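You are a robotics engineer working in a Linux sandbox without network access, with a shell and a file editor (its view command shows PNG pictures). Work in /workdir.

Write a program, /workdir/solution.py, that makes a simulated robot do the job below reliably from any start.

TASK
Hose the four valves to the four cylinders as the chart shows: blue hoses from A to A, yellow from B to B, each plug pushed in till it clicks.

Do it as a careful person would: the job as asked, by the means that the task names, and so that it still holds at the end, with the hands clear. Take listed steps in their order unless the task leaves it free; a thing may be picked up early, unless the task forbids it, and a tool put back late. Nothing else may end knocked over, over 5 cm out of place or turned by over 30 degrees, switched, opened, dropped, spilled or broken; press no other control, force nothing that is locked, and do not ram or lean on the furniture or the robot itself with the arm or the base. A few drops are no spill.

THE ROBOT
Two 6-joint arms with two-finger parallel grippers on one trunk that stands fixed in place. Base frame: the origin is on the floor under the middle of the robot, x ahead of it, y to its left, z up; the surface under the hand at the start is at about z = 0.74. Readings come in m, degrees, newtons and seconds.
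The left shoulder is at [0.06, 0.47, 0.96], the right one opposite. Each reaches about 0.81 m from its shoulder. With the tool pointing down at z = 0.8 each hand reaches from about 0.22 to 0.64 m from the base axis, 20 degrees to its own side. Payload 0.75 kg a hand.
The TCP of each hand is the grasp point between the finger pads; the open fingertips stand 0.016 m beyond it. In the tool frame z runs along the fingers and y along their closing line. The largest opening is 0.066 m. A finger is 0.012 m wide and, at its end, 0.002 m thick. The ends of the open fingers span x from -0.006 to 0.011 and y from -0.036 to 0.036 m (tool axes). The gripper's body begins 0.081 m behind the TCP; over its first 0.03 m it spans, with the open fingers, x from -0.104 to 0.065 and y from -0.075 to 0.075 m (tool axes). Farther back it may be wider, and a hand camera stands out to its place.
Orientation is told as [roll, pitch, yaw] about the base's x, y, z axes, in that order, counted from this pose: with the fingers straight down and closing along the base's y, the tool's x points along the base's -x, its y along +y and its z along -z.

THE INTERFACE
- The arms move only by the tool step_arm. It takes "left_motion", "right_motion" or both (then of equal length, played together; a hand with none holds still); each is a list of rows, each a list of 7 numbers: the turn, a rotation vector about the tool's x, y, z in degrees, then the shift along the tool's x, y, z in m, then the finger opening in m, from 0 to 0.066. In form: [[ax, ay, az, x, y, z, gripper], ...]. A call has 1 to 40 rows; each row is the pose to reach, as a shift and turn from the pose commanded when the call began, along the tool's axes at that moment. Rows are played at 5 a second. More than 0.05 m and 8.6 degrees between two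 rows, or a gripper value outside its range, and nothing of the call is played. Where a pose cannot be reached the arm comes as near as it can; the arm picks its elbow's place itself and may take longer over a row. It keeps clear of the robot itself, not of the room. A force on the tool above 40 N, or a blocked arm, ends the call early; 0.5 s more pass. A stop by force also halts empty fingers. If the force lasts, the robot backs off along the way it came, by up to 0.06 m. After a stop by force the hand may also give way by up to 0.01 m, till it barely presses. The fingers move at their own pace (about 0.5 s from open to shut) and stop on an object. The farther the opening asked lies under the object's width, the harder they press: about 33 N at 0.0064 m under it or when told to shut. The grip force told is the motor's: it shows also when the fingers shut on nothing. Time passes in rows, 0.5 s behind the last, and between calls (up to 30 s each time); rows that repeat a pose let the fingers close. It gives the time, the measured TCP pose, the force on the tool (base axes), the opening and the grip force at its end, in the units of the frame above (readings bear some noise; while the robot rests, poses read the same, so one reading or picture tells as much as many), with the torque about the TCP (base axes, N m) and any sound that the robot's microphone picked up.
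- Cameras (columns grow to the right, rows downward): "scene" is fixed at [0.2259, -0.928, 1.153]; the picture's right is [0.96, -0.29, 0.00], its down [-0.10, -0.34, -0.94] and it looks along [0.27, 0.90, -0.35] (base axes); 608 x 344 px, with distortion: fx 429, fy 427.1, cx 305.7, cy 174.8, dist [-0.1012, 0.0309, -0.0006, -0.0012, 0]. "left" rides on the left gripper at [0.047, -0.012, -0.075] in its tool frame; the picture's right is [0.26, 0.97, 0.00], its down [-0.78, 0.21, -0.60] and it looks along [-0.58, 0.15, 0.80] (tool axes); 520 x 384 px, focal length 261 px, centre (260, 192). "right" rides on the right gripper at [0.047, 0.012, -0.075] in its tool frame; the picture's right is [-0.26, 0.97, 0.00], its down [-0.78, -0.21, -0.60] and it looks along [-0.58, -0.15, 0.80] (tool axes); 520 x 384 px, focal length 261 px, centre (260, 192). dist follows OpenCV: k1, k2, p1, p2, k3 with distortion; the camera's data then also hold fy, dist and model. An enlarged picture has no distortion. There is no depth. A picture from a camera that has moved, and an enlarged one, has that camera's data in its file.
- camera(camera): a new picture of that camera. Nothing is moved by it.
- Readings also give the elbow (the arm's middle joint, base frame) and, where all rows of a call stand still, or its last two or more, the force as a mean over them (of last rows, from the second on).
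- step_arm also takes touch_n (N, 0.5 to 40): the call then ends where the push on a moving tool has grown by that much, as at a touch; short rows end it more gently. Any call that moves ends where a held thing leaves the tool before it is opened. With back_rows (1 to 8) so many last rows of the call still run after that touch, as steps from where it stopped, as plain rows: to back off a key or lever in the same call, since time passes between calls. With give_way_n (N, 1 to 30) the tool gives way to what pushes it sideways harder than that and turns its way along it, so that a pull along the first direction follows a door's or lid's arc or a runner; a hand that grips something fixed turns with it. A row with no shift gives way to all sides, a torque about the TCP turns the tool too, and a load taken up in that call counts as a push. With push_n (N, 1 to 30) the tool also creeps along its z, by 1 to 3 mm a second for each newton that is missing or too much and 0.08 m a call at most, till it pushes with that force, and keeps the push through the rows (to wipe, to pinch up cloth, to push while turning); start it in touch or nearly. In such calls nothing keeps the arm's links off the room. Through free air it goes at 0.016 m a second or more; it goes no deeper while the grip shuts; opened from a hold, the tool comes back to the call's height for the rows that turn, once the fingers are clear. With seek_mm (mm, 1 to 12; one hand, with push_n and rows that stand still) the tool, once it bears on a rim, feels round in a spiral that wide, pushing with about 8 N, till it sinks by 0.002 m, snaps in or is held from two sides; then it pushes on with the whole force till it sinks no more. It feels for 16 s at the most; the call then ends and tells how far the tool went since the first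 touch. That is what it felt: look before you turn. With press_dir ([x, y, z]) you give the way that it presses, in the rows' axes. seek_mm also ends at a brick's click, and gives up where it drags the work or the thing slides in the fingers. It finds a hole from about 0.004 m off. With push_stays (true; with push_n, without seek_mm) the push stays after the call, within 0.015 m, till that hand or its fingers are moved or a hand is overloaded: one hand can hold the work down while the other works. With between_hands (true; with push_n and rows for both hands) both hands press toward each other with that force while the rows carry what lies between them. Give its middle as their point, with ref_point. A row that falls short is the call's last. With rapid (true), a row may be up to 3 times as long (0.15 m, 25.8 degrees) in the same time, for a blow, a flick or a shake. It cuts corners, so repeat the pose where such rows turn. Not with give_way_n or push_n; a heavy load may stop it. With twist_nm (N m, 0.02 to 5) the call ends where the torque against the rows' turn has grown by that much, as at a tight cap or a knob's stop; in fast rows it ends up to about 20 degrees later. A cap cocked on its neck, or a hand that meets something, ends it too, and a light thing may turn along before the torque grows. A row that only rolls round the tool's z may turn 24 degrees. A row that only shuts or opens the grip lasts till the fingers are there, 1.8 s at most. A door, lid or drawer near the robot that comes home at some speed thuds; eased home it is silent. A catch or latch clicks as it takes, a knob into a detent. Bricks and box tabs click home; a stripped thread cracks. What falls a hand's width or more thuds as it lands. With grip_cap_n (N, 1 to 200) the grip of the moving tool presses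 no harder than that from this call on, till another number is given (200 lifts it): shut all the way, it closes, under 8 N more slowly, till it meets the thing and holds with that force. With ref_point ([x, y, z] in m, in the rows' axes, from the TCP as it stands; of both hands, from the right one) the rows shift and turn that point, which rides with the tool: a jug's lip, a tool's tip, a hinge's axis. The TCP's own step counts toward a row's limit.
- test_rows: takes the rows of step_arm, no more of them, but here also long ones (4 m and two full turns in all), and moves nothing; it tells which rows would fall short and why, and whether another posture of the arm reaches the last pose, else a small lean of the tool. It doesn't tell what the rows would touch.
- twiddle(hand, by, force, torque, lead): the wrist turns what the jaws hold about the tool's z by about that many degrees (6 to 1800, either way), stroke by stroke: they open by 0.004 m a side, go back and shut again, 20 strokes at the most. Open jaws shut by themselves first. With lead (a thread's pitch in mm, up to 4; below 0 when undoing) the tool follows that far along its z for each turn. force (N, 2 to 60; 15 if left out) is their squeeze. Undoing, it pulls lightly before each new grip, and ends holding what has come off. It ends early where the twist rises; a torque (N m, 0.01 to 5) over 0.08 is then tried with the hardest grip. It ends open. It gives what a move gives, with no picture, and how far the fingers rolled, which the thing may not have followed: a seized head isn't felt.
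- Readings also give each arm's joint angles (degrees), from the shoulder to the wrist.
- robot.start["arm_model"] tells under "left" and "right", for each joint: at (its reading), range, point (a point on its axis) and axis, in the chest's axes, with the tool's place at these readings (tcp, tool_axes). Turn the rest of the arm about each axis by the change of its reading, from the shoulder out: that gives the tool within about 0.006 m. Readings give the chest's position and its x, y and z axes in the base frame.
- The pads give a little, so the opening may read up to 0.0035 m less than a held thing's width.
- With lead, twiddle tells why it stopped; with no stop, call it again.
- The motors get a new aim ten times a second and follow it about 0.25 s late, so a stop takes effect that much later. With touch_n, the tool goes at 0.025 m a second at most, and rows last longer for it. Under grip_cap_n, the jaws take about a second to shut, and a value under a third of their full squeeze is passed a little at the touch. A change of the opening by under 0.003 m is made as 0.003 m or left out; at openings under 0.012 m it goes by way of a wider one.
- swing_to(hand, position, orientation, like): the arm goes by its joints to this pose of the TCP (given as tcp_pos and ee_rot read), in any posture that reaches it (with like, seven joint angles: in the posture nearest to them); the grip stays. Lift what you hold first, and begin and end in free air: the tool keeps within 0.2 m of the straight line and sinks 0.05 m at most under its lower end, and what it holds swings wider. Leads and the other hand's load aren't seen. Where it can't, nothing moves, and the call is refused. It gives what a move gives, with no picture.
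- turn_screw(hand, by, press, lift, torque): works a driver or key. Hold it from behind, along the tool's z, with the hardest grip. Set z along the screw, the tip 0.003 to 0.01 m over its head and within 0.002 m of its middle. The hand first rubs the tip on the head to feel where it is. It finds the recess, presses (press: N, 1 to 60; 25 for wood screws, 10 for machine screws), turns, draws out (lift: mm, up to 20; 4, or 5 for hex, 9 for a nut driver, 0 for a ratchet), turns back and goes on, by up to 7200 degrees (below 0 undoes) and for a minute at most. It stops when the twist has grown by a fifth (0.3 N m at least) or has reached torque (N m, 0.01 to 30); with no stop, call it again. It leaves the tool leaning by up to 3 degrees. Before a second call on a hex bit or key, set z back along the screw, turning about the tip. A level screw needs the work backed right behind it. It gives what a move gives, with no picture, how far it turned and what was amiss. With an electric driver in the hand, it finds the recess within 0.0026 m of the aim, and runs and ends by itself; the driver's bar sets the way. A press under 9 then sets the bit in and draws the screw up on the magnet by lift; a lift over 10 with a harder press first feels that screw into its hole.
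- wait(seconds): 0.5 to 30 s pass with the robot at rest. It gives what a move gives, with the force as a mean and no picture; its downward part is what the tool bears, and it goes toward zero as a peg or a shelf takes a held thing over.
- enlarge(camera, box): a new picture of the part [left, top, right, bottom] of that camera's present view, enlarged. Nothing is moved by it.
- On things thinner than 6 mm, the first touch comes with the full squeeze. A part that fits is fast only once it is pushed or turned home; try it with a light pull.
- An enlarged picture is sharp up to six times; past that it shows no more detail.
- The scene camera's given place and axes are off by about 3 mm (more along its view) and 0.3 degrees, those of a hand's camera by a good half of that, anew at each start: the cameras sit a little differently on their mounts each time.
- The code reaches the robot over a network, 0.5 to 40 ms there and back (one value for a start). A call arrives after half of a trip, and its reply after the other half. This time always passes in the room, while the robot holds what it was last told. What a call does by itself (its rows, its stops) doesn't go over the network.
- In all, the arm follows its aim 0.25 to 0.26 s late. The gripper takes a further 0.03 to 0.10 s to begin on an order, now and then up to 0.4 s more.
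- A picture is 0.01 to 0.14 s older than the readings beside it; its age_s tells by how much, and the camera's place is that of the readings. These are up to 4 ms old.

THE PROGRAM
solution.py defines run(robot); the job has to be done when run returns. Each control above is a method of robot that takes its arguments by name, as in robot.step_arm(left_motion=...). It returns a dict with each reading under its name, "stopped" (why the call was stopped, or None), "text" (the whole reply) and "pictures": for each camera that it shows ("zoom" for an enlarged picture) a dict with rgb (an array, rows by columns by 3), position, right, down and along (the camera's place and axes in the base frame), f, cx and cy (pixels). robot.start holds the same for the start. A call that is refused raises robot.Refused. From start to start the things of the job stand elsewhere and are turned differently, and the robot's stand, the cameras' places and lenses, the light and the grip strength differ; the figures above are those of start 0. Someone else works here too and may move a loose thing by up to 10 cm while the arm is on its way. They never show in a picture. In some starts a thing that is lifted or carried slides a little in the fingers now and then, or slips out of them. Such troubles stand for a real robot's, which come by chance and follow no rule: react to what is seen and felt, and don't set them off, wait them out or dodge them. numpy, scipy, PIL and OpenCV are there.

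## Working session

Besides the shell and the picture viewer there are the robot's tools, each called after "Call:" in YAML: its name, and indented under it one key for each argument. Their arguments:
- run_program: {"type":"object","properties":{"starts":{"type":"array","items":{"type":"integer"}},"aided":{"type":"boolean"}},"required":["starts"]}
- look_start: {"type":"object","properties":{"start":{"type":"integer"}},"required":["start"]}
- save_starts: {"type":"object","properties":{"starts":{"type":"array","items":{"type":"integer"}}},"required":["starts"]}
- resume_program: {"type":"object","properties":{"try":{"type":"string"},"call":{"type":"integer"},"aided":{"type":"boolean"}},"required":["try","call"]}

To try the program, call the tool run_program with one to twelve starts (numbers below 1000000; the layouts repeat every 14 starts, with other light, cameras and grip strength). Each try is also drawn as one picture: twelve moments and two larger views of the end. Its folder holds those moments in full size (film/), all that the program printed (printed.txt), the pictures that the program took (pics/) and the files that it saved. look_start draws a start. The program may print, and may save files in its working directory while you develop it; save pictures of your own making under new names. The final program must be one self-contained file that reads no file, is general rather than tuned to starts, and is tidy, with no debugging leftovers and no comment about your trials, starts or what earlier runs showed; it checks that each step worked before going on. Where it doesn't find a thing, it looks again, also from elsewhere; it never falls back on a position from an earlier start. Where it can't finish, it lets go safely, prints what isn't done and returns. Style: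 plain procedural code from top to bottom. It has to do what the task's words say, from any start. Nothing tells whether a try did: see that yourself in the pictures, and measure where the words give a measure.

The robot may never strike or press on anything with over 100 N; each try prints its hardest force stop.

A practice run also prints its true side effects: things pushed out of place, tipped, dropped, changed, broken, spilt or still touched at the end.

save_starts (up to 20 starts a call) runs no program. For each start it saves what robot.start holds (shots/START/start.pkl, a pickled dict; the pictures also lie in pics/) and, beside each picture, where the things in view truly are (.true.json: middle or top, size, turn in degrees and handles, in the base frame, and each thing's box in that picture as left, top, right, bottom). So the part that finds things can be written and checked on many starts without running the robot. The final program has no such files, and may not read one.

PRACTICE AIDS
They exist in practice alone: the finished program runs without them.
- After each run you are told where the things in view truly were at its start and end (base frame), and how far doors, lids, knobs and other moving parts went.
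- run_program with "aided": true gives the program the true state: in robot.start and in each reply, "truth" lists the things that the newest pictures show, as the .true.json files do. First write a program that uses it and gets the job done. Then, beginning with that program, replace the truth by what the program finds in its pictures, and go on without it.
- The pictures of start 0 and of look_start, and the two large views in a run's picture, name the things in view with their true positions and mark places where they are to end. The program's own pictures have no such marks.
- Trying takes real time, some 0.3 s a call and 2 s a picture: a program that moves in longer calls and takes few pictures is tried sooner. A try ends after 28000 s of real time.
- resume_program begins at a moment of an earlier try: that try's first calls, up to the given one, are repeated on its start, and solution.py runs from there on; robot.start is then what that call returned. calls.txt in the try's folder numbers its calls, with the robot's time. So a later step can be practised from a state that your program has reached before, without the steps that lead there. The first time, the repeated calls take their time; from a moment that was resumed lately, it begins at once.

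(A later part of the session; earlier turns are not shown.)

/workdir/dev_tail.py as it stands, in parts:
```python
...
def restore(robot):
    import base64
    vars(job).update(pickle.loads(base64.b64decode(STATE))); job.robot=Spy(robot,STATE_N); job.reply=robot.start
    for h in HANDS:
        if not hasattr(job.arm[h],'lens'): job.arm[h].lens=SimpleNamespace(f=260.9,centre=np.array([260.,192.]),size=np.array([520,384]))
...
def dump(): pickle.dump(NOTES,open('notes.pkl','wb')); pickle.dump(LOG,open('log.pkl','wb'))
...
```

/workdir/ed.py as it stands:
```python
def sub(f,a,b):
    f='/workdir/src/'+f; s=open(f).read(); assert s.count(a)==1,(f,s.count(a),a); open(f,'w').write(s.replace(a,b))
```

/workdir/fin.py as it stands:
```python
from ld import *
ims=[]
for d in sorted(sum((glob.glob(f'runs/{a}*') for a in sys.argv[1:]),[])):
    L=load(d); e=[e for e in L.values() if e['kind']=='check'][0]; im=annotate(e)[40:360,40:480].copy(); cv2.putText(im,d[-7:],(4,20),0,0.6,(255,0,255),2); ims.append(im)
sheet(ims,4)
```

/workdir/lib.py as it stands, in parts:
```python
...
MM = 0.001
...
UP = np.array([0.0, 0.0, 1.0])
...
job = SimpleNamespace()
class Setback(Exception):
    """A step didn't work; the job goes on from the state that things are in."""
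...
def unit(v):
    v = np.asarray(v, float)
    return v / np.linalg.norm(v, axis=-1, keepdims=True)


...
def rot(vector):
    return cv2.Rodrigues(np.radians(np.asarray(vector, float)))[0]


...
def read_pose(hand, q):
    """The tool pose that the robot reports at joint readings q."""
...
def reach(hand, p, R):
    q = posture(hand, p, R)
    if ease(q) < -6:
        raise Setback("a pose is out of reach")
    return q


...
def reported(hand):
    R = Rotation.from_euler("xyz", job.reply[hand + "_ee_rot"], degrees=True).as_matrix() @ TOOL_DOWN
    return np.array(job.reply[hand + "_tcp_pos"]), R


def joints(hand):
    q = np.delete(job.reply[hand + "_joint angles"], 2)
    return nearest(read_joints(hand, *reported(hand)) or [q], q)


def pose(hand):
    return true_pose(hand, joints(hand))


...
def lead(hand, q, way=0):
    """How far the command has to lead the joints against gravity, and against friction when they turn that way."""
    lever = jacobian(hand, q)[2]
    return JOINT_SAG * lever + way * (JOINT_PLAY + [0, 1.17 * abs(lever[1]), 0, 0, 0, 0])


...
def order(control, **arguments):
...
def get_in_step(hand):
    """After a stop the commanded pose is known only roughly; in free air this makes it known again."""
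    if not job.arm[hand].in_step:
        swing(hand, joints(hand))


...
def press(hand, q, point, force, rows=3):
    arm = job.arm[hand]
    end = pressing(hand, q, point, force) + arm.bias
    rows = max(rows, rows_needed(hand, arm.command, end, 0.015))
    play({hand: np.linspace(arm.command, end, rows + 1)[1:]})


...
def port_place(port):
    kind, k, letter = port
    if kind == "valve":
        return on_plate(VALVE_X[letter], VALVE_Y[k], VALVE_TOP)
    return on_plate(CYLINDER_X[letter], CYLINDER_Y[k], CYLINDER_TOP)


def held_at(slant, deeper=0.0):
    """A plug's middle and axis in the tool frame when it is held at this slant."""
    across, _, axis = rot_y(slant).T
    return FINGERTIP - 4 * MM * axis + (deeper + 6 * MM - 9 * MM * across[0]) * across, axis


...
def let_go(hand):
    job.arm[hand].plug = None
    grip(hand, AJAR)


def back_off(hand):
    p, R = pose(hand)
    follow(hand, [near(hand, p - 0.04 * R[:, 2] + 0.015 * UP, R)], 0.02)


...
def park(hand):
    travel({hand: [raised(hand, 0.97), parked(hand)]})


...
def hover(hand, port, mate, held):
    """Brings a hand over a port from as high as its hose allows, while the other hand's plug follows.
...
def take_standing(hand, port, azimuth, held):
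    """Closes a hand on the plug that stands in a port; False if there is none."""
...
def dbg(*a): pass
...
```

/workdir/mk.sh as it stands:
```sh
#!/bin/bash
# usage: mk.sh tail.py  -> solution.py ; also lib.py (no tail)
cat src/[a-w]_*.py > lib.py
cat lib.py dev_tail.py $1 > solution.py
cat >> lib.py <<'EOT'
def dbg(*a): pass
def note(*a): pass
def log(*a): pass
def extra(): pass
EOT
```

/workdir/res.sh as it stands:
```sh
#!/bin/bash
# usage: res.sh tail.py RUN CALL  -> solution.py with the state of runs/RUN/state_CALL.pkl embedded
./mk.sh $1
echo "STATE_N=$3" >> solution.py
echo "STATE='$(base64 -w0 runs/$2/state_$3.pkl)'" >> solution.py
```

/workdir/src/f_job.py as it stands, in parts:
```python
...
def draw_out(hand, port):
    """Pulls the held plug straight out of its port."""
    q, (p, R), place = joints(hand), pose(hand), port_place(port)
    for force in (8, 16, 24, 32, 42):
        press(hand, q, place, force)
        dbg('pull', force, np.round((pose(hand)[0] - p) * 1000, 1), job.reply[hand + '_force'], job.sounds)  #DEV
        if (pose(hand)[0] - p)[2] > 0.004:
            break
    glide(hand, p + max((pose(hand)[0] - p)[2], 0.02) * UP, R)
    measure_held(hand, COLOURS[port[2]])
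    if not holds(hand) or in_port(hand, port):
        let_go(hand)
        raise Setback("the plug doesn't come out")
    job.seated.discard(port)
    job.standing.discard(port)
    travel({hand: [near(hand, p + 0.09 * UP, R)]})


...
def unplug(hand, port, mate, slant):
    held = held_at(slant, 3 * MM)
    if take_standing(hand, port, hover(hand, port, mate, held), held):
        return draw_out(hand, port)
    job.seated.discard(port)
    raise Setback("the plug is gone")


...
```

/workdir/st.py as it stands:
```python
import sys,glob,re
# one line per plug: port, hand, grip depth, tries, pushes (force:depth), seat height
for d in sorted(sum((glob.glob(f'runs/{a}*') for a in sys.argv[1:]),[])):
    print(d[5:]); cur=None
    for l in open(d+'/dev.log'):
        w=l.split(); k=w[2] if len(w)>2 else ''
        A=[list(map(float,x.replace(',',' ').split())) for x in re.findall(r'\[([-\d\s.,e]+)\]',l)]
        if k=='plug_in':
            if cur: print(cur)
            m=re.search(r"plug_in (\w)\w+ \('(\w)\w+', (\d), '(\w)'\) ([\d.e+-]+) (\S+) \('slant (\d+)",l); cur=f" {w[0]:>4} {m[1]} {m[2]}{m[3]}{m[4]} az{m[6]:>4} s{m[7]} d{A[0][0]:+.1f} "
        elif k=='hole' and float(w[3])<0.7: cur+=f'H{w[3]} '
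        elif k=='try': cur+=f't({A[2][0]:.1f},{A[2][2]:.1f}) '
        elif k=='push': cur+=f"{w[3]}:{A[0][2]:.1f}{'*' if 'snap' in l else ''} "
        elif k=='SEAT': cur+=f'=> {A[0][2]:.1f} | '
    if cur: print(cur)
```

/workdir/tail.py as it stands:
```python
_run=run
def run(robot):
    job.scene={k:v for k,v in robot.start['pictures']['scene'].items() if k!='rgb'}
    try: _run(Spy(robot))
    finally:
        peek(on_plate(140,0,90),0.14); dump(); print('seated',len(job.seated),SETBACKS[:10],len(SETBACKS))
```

```bash
cd /workdir; grep -v "  plug\|upright\|  off\|check\|SETBACK" runs/030_start70/dev.log | cut -c1-190 | awk '$1>=465' | head -90
```

```text
467 742.6 closed left 0.0116 ('slant 48', array([1.3, 0. , 1.1]))
468 742.6 held left 0.92 [ 0.  -0.8  0.1] [-0.1 -0.6  0.1] 0.0116
469 749.2 plug_in left ('cylinder', 0, 'B') 0.3662501787021429 -55 ('slant 48', array([ 1.2, -0.8,  1.2]))
473 755.2 held left 0.92 [ 0.3 -0.  -1. ] [ 0.6 -0.1 -0.6] 0.0108
473 755.2 hole 1.0 [-0.  -0.2 -0.1]
476 758.9 try 0 [-0.2  0.7  3.2] [ 0.1  0.2 -0.3] [-0.2 -0.2 -4.8] [-7. -4. 10.]
477 760.0 push 14 [ 0.4  0.  -6.9] [-5. -2. 21.] [-0.1 -0.2  0.1  1.1  0.3 -1.2] 
478 761.2 push 20 [  0.2  -0.  -10.6] [-2. -0. 22.] [-0.1  0.2 -0.1  0.7  0.  -0.6] snap
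480 762.5 held left 0.77 [ 2.8 -0.4 -2.9] [ 5.  -0.  -6.5] 0.0108
480 762.5 SEAT ('cylinder', 0, 'B') snap [-2.5  2.9 11. ] True
483 770.7 DROP
484 772.1 TEXT ['heard: thud']
484 772.1 plug_in right ('valve', 1, 'B') 0.7884360729909115 25 ('slant 57', array([-3.8, -0.3,  1. ]))
488 782.6 closed right 0.0 ('slant 48', array([2.7, 0. , 0.5]))
497 800.7 closed left 0.0108 ('slant 48', array([ 1.5,  0. , -0.3]))
498 800.7 held left 0.69 [-0.1 -0.9  0.2] [ 2.2  0.8 -2.6] 0.0108
499 802.3 pull 8 [-0.  -0.  -0.1] [3.4, -2.2, -15.0] snapthud
500 803.5 pull 16 [-0.  -0.1 -0.1] [3.2, -1.5, -23.2] snapthud
501 804.6 pull 24 [ 0.3 -0.   0. ] [9.4, -3.8, -29.7] snapthud
502 806.0 TEXT ['stopped in row 3 (left hand): the arm was blocked; the commanded pose is now the measured one']
512 824.4 closed left 0.0108 ('slant 48', array([ 2.2,  0. , -0. ]))
513 824.4 held left 0.76 [-0.1 -0.9 -0.4] [-0.7  1.1  0.8] 0.0108
514 826.1 pull 8 [-0.1  0.1 -0.1] [9.2, -6.3, -15.9] snapthud
515 827.2 pull 16 [ 0.   0.1 -0.2] [11.7, -7.5, -22.6] snapthud
516 828.4 pull 24 [ 0.4  0.1 -0.1] [15.2, -7.7, -29.7] snapthud
517 829.7 TEXT ['stopped in row 3 (left hand): the arm was blocked; the commanded pose is now the measured one']
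527 848.1 closed left 0.0108 ('slant 48', array([ 1.8,  0. , -0.3]))
528 848.1 held left 0.71 [-0.6 -0.8 -0.6] [ 1.2  1.  -1.4] 0.0108
529 849.8 pull 8 [ 0.   0.1 -0.1] [11.6, -6.0, -16.9] snapthud
530 851.0 pull 16 [-0.1  0.1 -0.2] [2.8, -1.5, -22.7] snapthud
531 852.1 pull 24 [ 0.1  0.  -0.3] [5.6, -3.1, -28.7] snapthud
532 853.5 TEXT ['stopped in row 3 (left hand): the arm was blocked; the commanded pose is now the measured one']
542 872.1 closed left 0.0108 ('slant 48', array([ 1.8,  0. , -0.4]))
543 872.1 held left 0.72 [-1.2 -0.7 -1.2] [ 1.1  0.8 -1.3] 0.0108
544 873.7 pull 8 [-0.1  0.1 -0.1] [12.3, -6.2, -16.9] snapthud
545 874.9 pull 16 [-0.   0.  -0.2] [13.9, -7.2, -23.6] snapthud
546 876.0 pull 24 [ 0.2  0.1 -0.3] [16.6, -8.0, -29.6] snapthud
547 877.4 TEXT ['stopped in row 3 (left hand): the arm was blocked; the commanded pose is now the measured one']
557 895.8 closed left 0.0108 ('slant 48', array([ 1.6,  0. , -0.5]))
558 895.8 held left 0.69 [-1.5 -0.6 -1.2] [ 2.3 -0.5 -2.7] 0.0108
559 897.5 pull 8 [-0.  -0.  -0.2] [9.9, -5.2, -15.5] snapthud
560 898.6 pull 16 [-0.  -0.  -0.2] [4.7, -1.5, -22.8] snapthud
561 899.8 pull 24 [ 0.2 -0.  -0.3] [6.3, -4.0, -27.8] snapthud
562 901.1 TEXT ['stopped in row 3 (left hand): the arm was blocked; the commanded pose is now the measured one']
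572 919.5 closed left 0.0108 ('slant 48', array([2.1, 0. , 0.6]))
573 919.5 held left 0.74 [-1.6 -0.7 -1.9] [ 0.7  1.  -0.9] 0.0108
574 921.5 pull 8 [-0.2 -0.   0. ] [13.2, -7.8, -16.4] snapthud
575 922.6 pull 16 [-0.  -0.  -0.1] [5.1, -2.1, -24.3] snapthud
576 923.8 pull 24 [ 0.3 -0.1  0.2] [3.7, -1.7, -30.3] snapthud
577 925.2 TEXT ['stopped in row 3 (left hand): the arm was blocked; the commanded pose is now the measured one']
587 943.3 closed left 0.0108 ('slant 48', array([2.3, 0. , 0.3]))
588 943.3 held left 0.77 [-2.5 -0.9 -2.1] [ 0.7 -0.4 -0.8] 0.0108
589 945.0 pull 8 [-0.1 -0.  -0.1] [3.2, -2.5, -16.2] snapthud
590 946.1 pull 16 [-0.1 -0.1 -0.1] [3.5, -2.6, -22.6] snapthud
591 947.2 pull 24 [ 0.   0.  -0.1] [7.5, -3.7, -30.6] snapthud
592 948.6 TEXT ['stopped in row 3 (left hand): the arm was blocked; the commanded pose is now the measured one']
602 967.2 closed left 0.0108 ('slant 48', array([3.1, 0. , 0.7]))
603 967.2 held left 0.84 [-3.5 -1.1 -3. ] [-1.3  1.6  1.4] 0.0108
604 969.0 pull 8 [ 0.  -0.   0.2] [12.0, -6.7, -15.0] snapthud
605 970.2 pull 16 [ 0.2 -0.   0.2] [10.7, -6.1, -21.2] snapthud
606 971.3 pull 24 [ 0.6 -0.1  0.5] [6.4, -0.8, -27.8] snapthud
607 972.7 TEXT ['stopped in row 3 (left hand): the arm was blocked; the commanded pose is now the measured one']
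617 990.9 closed left 0.0108 ('slant 48', array([ 2.,  0., -0.]))
618 990.9 held left 0.76 [-5.5 -1.1 -3.4] [ 4.   0.8 -5.1] 0.0108
619 992.5 pull 8 [-0.1 -0.   0. ] [3.6, -2.5, -14.9] snapthud
620 993.7 pull 16 [0.3 0.3 0.8] [12.2, -4.9, -20.9] snapthud
621 995.0 TEXT ['heard: pop']
621 995.0 pull 24 [18.3 -9.1 69.1] [3.1, -2.3, -3.8] snapthudpop
623 996.4 held left 0.95 [-0.2  0.2 -0. ] [ 1.3 -0.4 -1.8] 0.0108
628 1009.4 held left 0.88 [0.6 1.1 0.4] [ 0.3  0.5 -0.5] 0.0108
631 1010.7 hangs [  3. -21.   6.] [24. -9.]
636 1016.2 closed right 0.0108 ('slant 49', array([ 2.4,  0. , -0.1]))
637 1016.2 held right 0.84 [-0.4  0.  -0.8] [-1.   1.   1.1] 0.0108
638 1022.8 plug_in left ('cylinder', 0, 'B') 0.5335686222459466 -60 ('slant 57', array([ 1.3,  0.2, -5.5]))
642 1029.6 held left 0.82 [-0.5 -1.3 -0.5] [-0.3 -0.5  0.5] 0.0108
642 1029.6 hole 1.0 [-0.1 -0.3 -0.4]
645 1033.3 try 0 [-0.3  0.8  3.5] [-0.2  0.2 -0.9] [ 0.3  0.3 -1.9] [-13.  -6.  19.]
649 1038.1 try 0 [0.2 0.4 2.8] [ 0.  -0.2 -1.2] [-0.4  0.2 -5.2] [-2. -1. 12.]
650 1039.2 push 14 [ 0.1  0.3 -6.2] [-11.  -4.  23.] [-0.1 -0.3  0.1  0.4  0.2 -0.3] 
651 1040.3 push 20 [ 0.   0.2 -7.2] [-17.  -7.  28.] [-0.  -0.2  0.2  0.5  0.1 -0.4] 
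652 1041.5 push 25 [ 0.2  0.3 -7.7] [-10.  -4.  35.] [-0.  -0.1  0.1  0.5  0.1 -0.7] 
653 1043.1 TEXT ['stopped in row 3 (left hand): the force on the tool passed its limit at 40 N (the readings are from after the stop); the commanded pose is now the measured one']
661 1052.4 held right 1.0 [-0.1 -0.2 -0.5] [-0.1 -0.8  0.1] 0.0108
661 1052.4 plug_in left ('cylinder', 0, 'B') 0.42488372455588047 -55 ('slant 0', array([0., 0., 0.]))
665 1062.2 closed left 0.011 ('slant 48', array([ 2. ,  0. , -1.7]))
666 1062.2 held left 0.69 [ 1.3 -1.   0.9] [ 0.2  0.8 -0.2] 0.011
667 1064.1 push 14 [ -0.3  -0.  -11.1] [ 2.  2. 18.] [-0.1  0.3 -0.1  0.6  0.2 -0.8] snap
669 1065.4 held left 0.71 [-0.4  0.3  0.4] [ 0.8 -0.5 -0.9] 0.0108
669 1065.4 SEAT ('cylinder', 0, 'B') snap [ 0.4 -0.2 10.8] True
672 1073.0 plug_in right ('valve', 1, 'B') 1.1333659239841534 20 ('slant 47', array([ 3. , -0.2, -1.3]))
```

```bash
cd /workdir && cat > tail_x.py <<'E'
def show(tag,hand,p): dbg(tag,np.round((pose(hand)[0]-p)*1000,1),job.reply[hand+'_force'],'lead',np.round((read_pose(hand,job.arm[hand].command)[0]-reported(hand)[0])*1000),job.sounds)
def pull_builtin(hand,port):
    p,R=pose(hand)
    for force in (15,22,26,30):
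        Rc=reported(hand)[1]
        order('step_arm',**{hand+'_motion':[[0,0,0,0,0,0,0]]*8},push_n=force,press_dir=(Rc.T@UP).tolist())
        show('builtin %d'%force,hand,p); dbg(job.reply['stopped'])
        if (pose(hand)[0]-p)[2]>0.006: break
    job.arm[hand].command=joints(hand)+lead(hand,joints(hand)); job.arm[hand].in_step=False
def pull_rock(hand,port):
    q,(p,R),place=joints(hand),pose(hand),port_place(port)
    hinge=unit(np.cross(UP,R[:,2]))
    for force,tilt in ((12,0),(20,0),(24,0),(24,6),(24,-6),(26,10),(26,-10)):
        T=rot(tilt*hinge)
        press(hand,reach(hand,place+T@(p-place),T@R),place,force)
        show('rock %d %d'%(force,tilt),hand,p)
        if (pose(hand)[0]-p)[2]>0.006: break
def run(robot):
    restore(robot)
    for hand,port,mate,way in (('right',('cylinder',3,'B'),('valve',2,'B'),pull_rock),('left',('valve',0,'B'),('cylinder',1,'B'),pull_rock),('right',('cylinder',2,'B'),('valve',3,'B'),pull_builtin)):
        try:
            held=held_at(48,3*MM); job.sounds=''
            take_standing(hand,port,hover(hand,port,mate,held),held); way(hand,port)
        except Setback as t: dbg('SB',t)
        try:
            let_go(hand); back_off(hand); park(hand); get_in_step(hand)
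        except Setback as t: dbg('SB2',t)
    dump()
E
./res.sh tail_x.py 029_start70 420
```

```text
(no output)
```

Call:
resume_program:
  try: "029_start70"
  call: 420

```text
start 70: the program ran to its end; ended at 753 s after 38 calls; force stops 2, the hardest at 40 N; side effects: none; picture: runs/031_start70/film.png
truly, at the start (base frame, m): blue air hose middle [0.386, 0.311, 0.743]; blue hose plug middle [0.362, 0.211, 0.746], turned 5.0 degrees; blue hose plug middle [0.406, 0.211, 0.746], turned 13.0 degrees; blue air hose middle [0.473, 0.282, 0.743]; blue hose plug middle [0.441, 0.186, 0.746], turned 0.0 degrees; blue hose plug middle [0.484, 0.181, 0.746], turned 8.0 degrees; blue air hose middle [0.578, 0.277, 0.744]; blue hose plug middle [0.536, 0.183, 0.746], turned 169.0 degrees; blue hose plug middle [0.577, 0.176, 0.746], turned 167.0 degrees; blue air hose middle [0.631, 0.24, 0.744]; blue hose plug middle [0.62, 0.135, 0.746], turned 4.0 degrees; blue hose plug middle [0.66, 0.147, 0.746], turned 0.0 degrees; yellow air hose middle [0.381, -0.386, 0.743]; yellow hose plug middle [0.357, -0.287, 0.746], turned 5.0 degrees; yellow hose plug middle [0.401, -0.286, 0.746], turned 178.0 degrees; yellow air hose middle [0.477, -0.366, 0.743]
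truly, at the end (base frame, m): blue air hose middle [0.494, 0.052, 0.841]; blue hose plug middle [0.448, 0.022, 0.805], turned 48.0 degrees; blue hose plug middle [0.521, -0.01, 0.806], turned 127.0 degrees; blue air hose middle [0.503, -0.094, 0.815]; blue hose plug middle [0.448, -0.122, 0.805], turned 119.0 degrees; blue hose plug middle [0.522, -0.09, 0.806], turned 88.0 degrees; blue air hose middle [0.514, -0.099, 0.825]; blue hose plug middle [0.448, -0.074, 0.805], turned 134.0 degrees; blue hose plug middle [0.522, -0.17, 0.806], turned 82.0 degrees; blue air hose middle [0.498, 0.012, 0.871]; blue hose plug middle [0.448, -0.026, 0.805], turned 38.0 degrees; blue hose plug middle [0.522, 0.07, 0.806], turned 135.0 degrees; yellow air hose middle [0.524, -0.105, 0.826]; yellow hose plug middle [0.601, -0.09, 0.808], turned 35.0 degrees; yellow hose plug middle [0.402, -0.122, 0.805], turned 120.0 degrees; yellow air hose middle [0.531, -0.029, 0.815]
```

```bash
cd /workdir && cut -c1-220 runs/031_start70/dev.log
```

```text
424 690.5 closed right 0.0108 ('slant 48', array([3.4, 0. , 0.7]))
425 690.5 held right 0.71 [ 1.7  0.3 -1.8] [ 5.1  0.8 -6.6] 0.0108
426 692.5 rock 12 0 [-0.3 -0.4  0.7] [7.1, 3.1, -19.5] lead [15.  8. 55.] 
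427 693.6 rock 20 0 [-0.4 -0.4  0.9] [4.0, 0.9, -26.4] lead [20. 10. 74.] 
428 694.8 rock 24 0 [-0.5 -0.3  1.4] [1.3, -0.1, -28.5] lead [22. 11. 83.] 
429 696.0 rock 24 6 [0.5 2.  4.3] [-7.8, -3.7, -26.7] lead [26. 10. 83.] 
430 697.4 TEXT ['heard: pop']
430 697.4 rock 24 -6 [14.2 12.  61.6] [11.0, 4.6, -3.2] lead [ 3. -1. 23.] pop
437 712.8 closed left 0.0108 ('slant 48', array([3. , 0. , 0.3]))
438 712.8 held left 0.76 [ 2.5 -1.3 -3.2] [ 5.9 -0.  -7.8] 0.0108
439 714.6 rock 12 0 [-0.2  0.1 -0. ] [4.4, -6.6, -22.1] lead [ 10. -12.  47.] 
440 715.7 rock 20 0 [-0.2 -0.   0.2] [4.9, -9.1, -27.9] lead [ 14. -16.  64.] 
441 716.9 rock 24 0 [-0.2 -0.   0.4] [2.9, -7.6, -31.4] lead [ 16. -18.  72.] 
442 718.0 rock 24 6 [ 1.2 -1.1  1.1] [-1.3, -3.8, -26.9] lead [ 15. -22.  72.] 
443 719.8 TEXT ['heard: pop']
443 719.8 rock 24 -6 [ 14.2 -12.4  54.6] [6.3, -10.4, -5.7] lead [ 2. -4. 20.] pop
450 737.0 closed right 0.0132 ('slant 48', array([-1.6,  0. , -1.2]))
452 741.2 TEXT ['stopped in row 1 (right hand): the force on the tool passed its limit at 40 N (the readings are from after the stop); the commanded pose is now the measured one']
452 741.2 builtin 15 [-1.4 -2.3  1.5] [4.8, 2.3, -0.5] lead [ 4.  9. 13.] 
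452 741.2 stopped in row 1 (right hand): the force on the tool passed its limit at 40 N (the readings are from after the stop); the commanded pose is now the measured one
453 743.6 TEXT ['stopped in row 8 (right hand): the force on the tool passed its limit at 40 N (the readings are from after the stop); the commanded pose is now the measured one']
453 743.6 builtin 22 [-4.5 -9.2  6. ] [-1.7, -3.3, 6.3] lead [ 8. 16.  9.] 
453 743.6 stopped in row 8 (right hand): the force on the tool passed its limit at 40 N (the readings are from after the stop); the commanded pose is now the measured one
454 745.8 builtin 26 [ -5.6 -11.5  36.7] [0.6, -1.5, -6.3] lead [  9.  18. -22.] 
454 745.8 None
```

```bash
cd /workdir && python3 - <<'E'
from ed import sub
sub('f_job.py','''    """Pulls the held plug straight out of its port."""
    q, (p, R), place = joints(hand), pose(hand), port_place(port)
    for force in (8, 16, 24, 32, 42):
        press(hand, q, place, force)
''','''    """Pulls the held plug out of its port, rocking it if it sits tight."""
    (p, R), place = pose(hand), port_place(port)
    for force, tilt in ((8, 0), (16, 0), (23, 0), (23, 6), (23, -6), (25, 9), (25, -9)):
        rocked = rot(tilt * unit(np.cross(UP, R[:, 2])))
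        press(hand, reach(hand, place + rocked @ (p - place), rocked @ R), place, force)
''')
sub('f_job.py','if (pose(hand)[0] - p)[2] > 0.004:','if (pose(hand)[0] - p)[2] > 0.007:')
sub('f_job.py','''    if take_standing(hand, port, hover(hand, port, mate, held), held):
        return draw_out(hand, port)
    job.seated.discard(port)
    raise Setback("the plug is gone")
''','''    if not take_standing(hand, port, hover(hand, port, mate, held), held):
        raise Setback("the fingers don't get hold of a seated plug")
    draw_out(hand, port)
''')
E
awk '$1>=335 && $1<=385' runs/029_start76/dev.log | grep -v upright | cut -c1-150; python3 st.py 029 | grep -c "25:"; python3 st.py 029 | grep  "30:\|start"
```

```text
336 491.3 try 0 [ 0.6 -0.4  4.1] [2.8 0.1 3.8] [ 5.4 -1.1  3.4] [ 0. -0. 15.]
340 496.2 try 0 [-1.1 -1.6  1.2] [ 0.6  0.3 -0.6] [ 0.8 -0.3 -5.2] [-0. -0. 10.]
341 497.3 push 14 [ 1.8 -0.3 -7.1] [-8. -6. 21.] [-0.1 -0.1 -0.3  0.6 -0.  -0.7] 
342 498.5 push 20 [ 1.7 -0.7 -8.5] [-6. -5. 22.] [-0.2  0.1 -0.2  0.2 -0.1 -0.2] 
343 499.6 push 25 [ 1.9 -0.7 -8.7] [-3. -3. 32.] [-0.3  0.1 -0.1 -0.6 -0.3  0.5] 
344 500.8 push 30 [ 1.7 -1.  -9.2] [-3. -3. 36.] [-0.3  0.1 -0.1 -0.5 -0.3  0.6] 
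345 501.9 push 34 [ 1.2 -0.6 -9.9] [-1. -3. 37.] [-0.4  0.1 -0.  -0.5 -0.7  0.5] 
347 503.5 held right 0.73 [-1.7 -0.2 -1.4] [-0.6  0.1  0.7] 0.0109
347 503.5 SEAT ('cylinder', 3, 'A')  [ 0.6 -0.2 13.2] True
348 505.2 pull 8 [-0.1  0.2  0.5] [2.3, 3.2, -15.1] 
349 506.3 pull 16 [-0.3  0.5  1.3] [1.1, 2.8, -19.6] 
350 507.5 pull 24 [-0.   1.   2.4] [2.0, 6.8, -26.2] 
351 508.6 pull 32 [1.  1.6 4.3] [-0.4, 4.6, -33.6] 
353 510.2 held right 0.87 [ 0.9  0.4 -1.4] [ 1.6 -1.  -1.7] 0.0109
354 511.6 SETBACK the plug doesn't go home; a hose may lie under it
357 512.6 held right 0.98 [-0.2  0.   0.7] [ 1.   0.4 -1.2] 0.0109
357 512.6 plug_in right ('cylinder', 3, 'A') 0.5184449430569524 60 ('slant 50', array([ 3. , -0. , -1.4]))
361 520.0 held right 0.94 [-0.4 -0.3 -0.2] [ 0.3  0.3 -0.4] 0.0109
361 520.0 hole 1.0 [ 0.5 -0.2  0.9]
364 523.8 try 0 [1.7 0.3 3.3] [-0.3 -0.2 -0.8] [-0.2  0.2 -4.8] [-0.  1. 10.]
365 525.0 push 14 [  0.1   0.1 -10.8] [-4.  2. 17.] [ 0.1  0.2  0.   0.9  0.  -0.8] snap
367 526.3 held right 0.76 [ 0.4 -0.2  0.6] [-0.3 -0.   0.3] 0.0109
367 526.3 SEAT ('cylinder', 3, 'A') snap [ 0.3  0.3 10.2] True
370 533.4 HOSE (('left', ('valve', 0, 'B'), 48), ('right', ('cylinder', 1, 'B'), 48))
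375 546.9   plug [ 0.369 -0.292  0.747] -92 0.66 0.57 0.01
375 546.9   plug [ 0.373 -0.232  0.747] 95 0.74 0.74 -1.0
375 546.9   plug [ 0.391 -0.356  0.747] 124 0.41 0.53 -0.16
375 546.9   plug [ 0.411 -0.38   0.747] -155 0.46 0.23 0.67
375 546.9   plug [ 0.406 -0.298  0.747] 98 0.74 0.77 -1.0
375 546.9   plug [ 0.406 -0.328  0.747] -82 0.56 0.53 0.67
375 546.9   plug [ 0.417 -0.383  0.747] -62 0.51 0.29 1.0
375 546.9   plug [ 0.416 -0.203  0.747] 94 0.72 0.86 -0.97
375 546.9   plug [ 0.43  -0.296  0.747] 83 0.44 0.36 0.0
375 546.9   plug [ 0.445 -0.367  0.747] -124 0.46 0.5 0.33
375 546.9   plug [ 0.471 -0.227  0.747] 57 0.73 0.91 -1.0
375 546.9   plug [ 0.505 -0.247  0.747] 59 0.8 0.92 -1.0
375 546.9   plug [ 0.57  -0.229  0.747] 81 0.75 0.86 -0.57
375 546.9   plug [ 0.613 -0.235  0.747] 81 0.74 0.89 -0.95
377 552.8 pick right (1, 48, 0, 0) 0.89 0.89 [-0.6  1.  -1.1] [-0.0721  0.9973 -0.0104]
379 556.0 at plug [1.  0.1 1.2]
380 557.4 closed right 0.0113 ('slant 47', array([ 0.3,  0. , -0. ]))
384 569.2 held right 1.0 [-0.7  0.1  1.4] [-0.3  0.1  0.3] 0.0113
27
029_start70
029_start71
  392 l v0B az -85 s49 d+1.7 t(2.3,-0.2) t(0.3,-5.0) 14:-7.4 20:-9.1 25:-9.9 30:-11.9* => 11.1 | 
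029_start72
  347 l v0B az -75 s49 d+0.1 t(3.0,-0.3) t(0.6,-5.3) 14:-6.7 20:-8.8 25:-9.0 30:-11.7* => 10.5 | 
029_start73
029_start74
029_start75
029_start76
  329 r c3A az  15 s48 d+2.0 H0.56 t(5.4,3.4) t(0.8,-5.2) 14:-7.1 20:-8.5 25:-8.7 30:-9.2 34:-9.9 => 13.2 | 
029_start77
   75 l v0A az -85 s50 d-1.0 t(0.6,-4.8) 14:-6.4 20:-7.5 25:-10.2 30:-11.8* => 11.0 | 
029_start78
  344 l v3B az -40 s49 d+0.8 t(2.0,-5.2) 14:-6.8 20:-7.3 25:-7.6 30:-11.9* => 10.6 | 
029_start79
029_start82
029_start83
```

```bash
cd /workdir && ./mk.sh tail.py && python3 -c "import lib"
```

```text
(no output)
```

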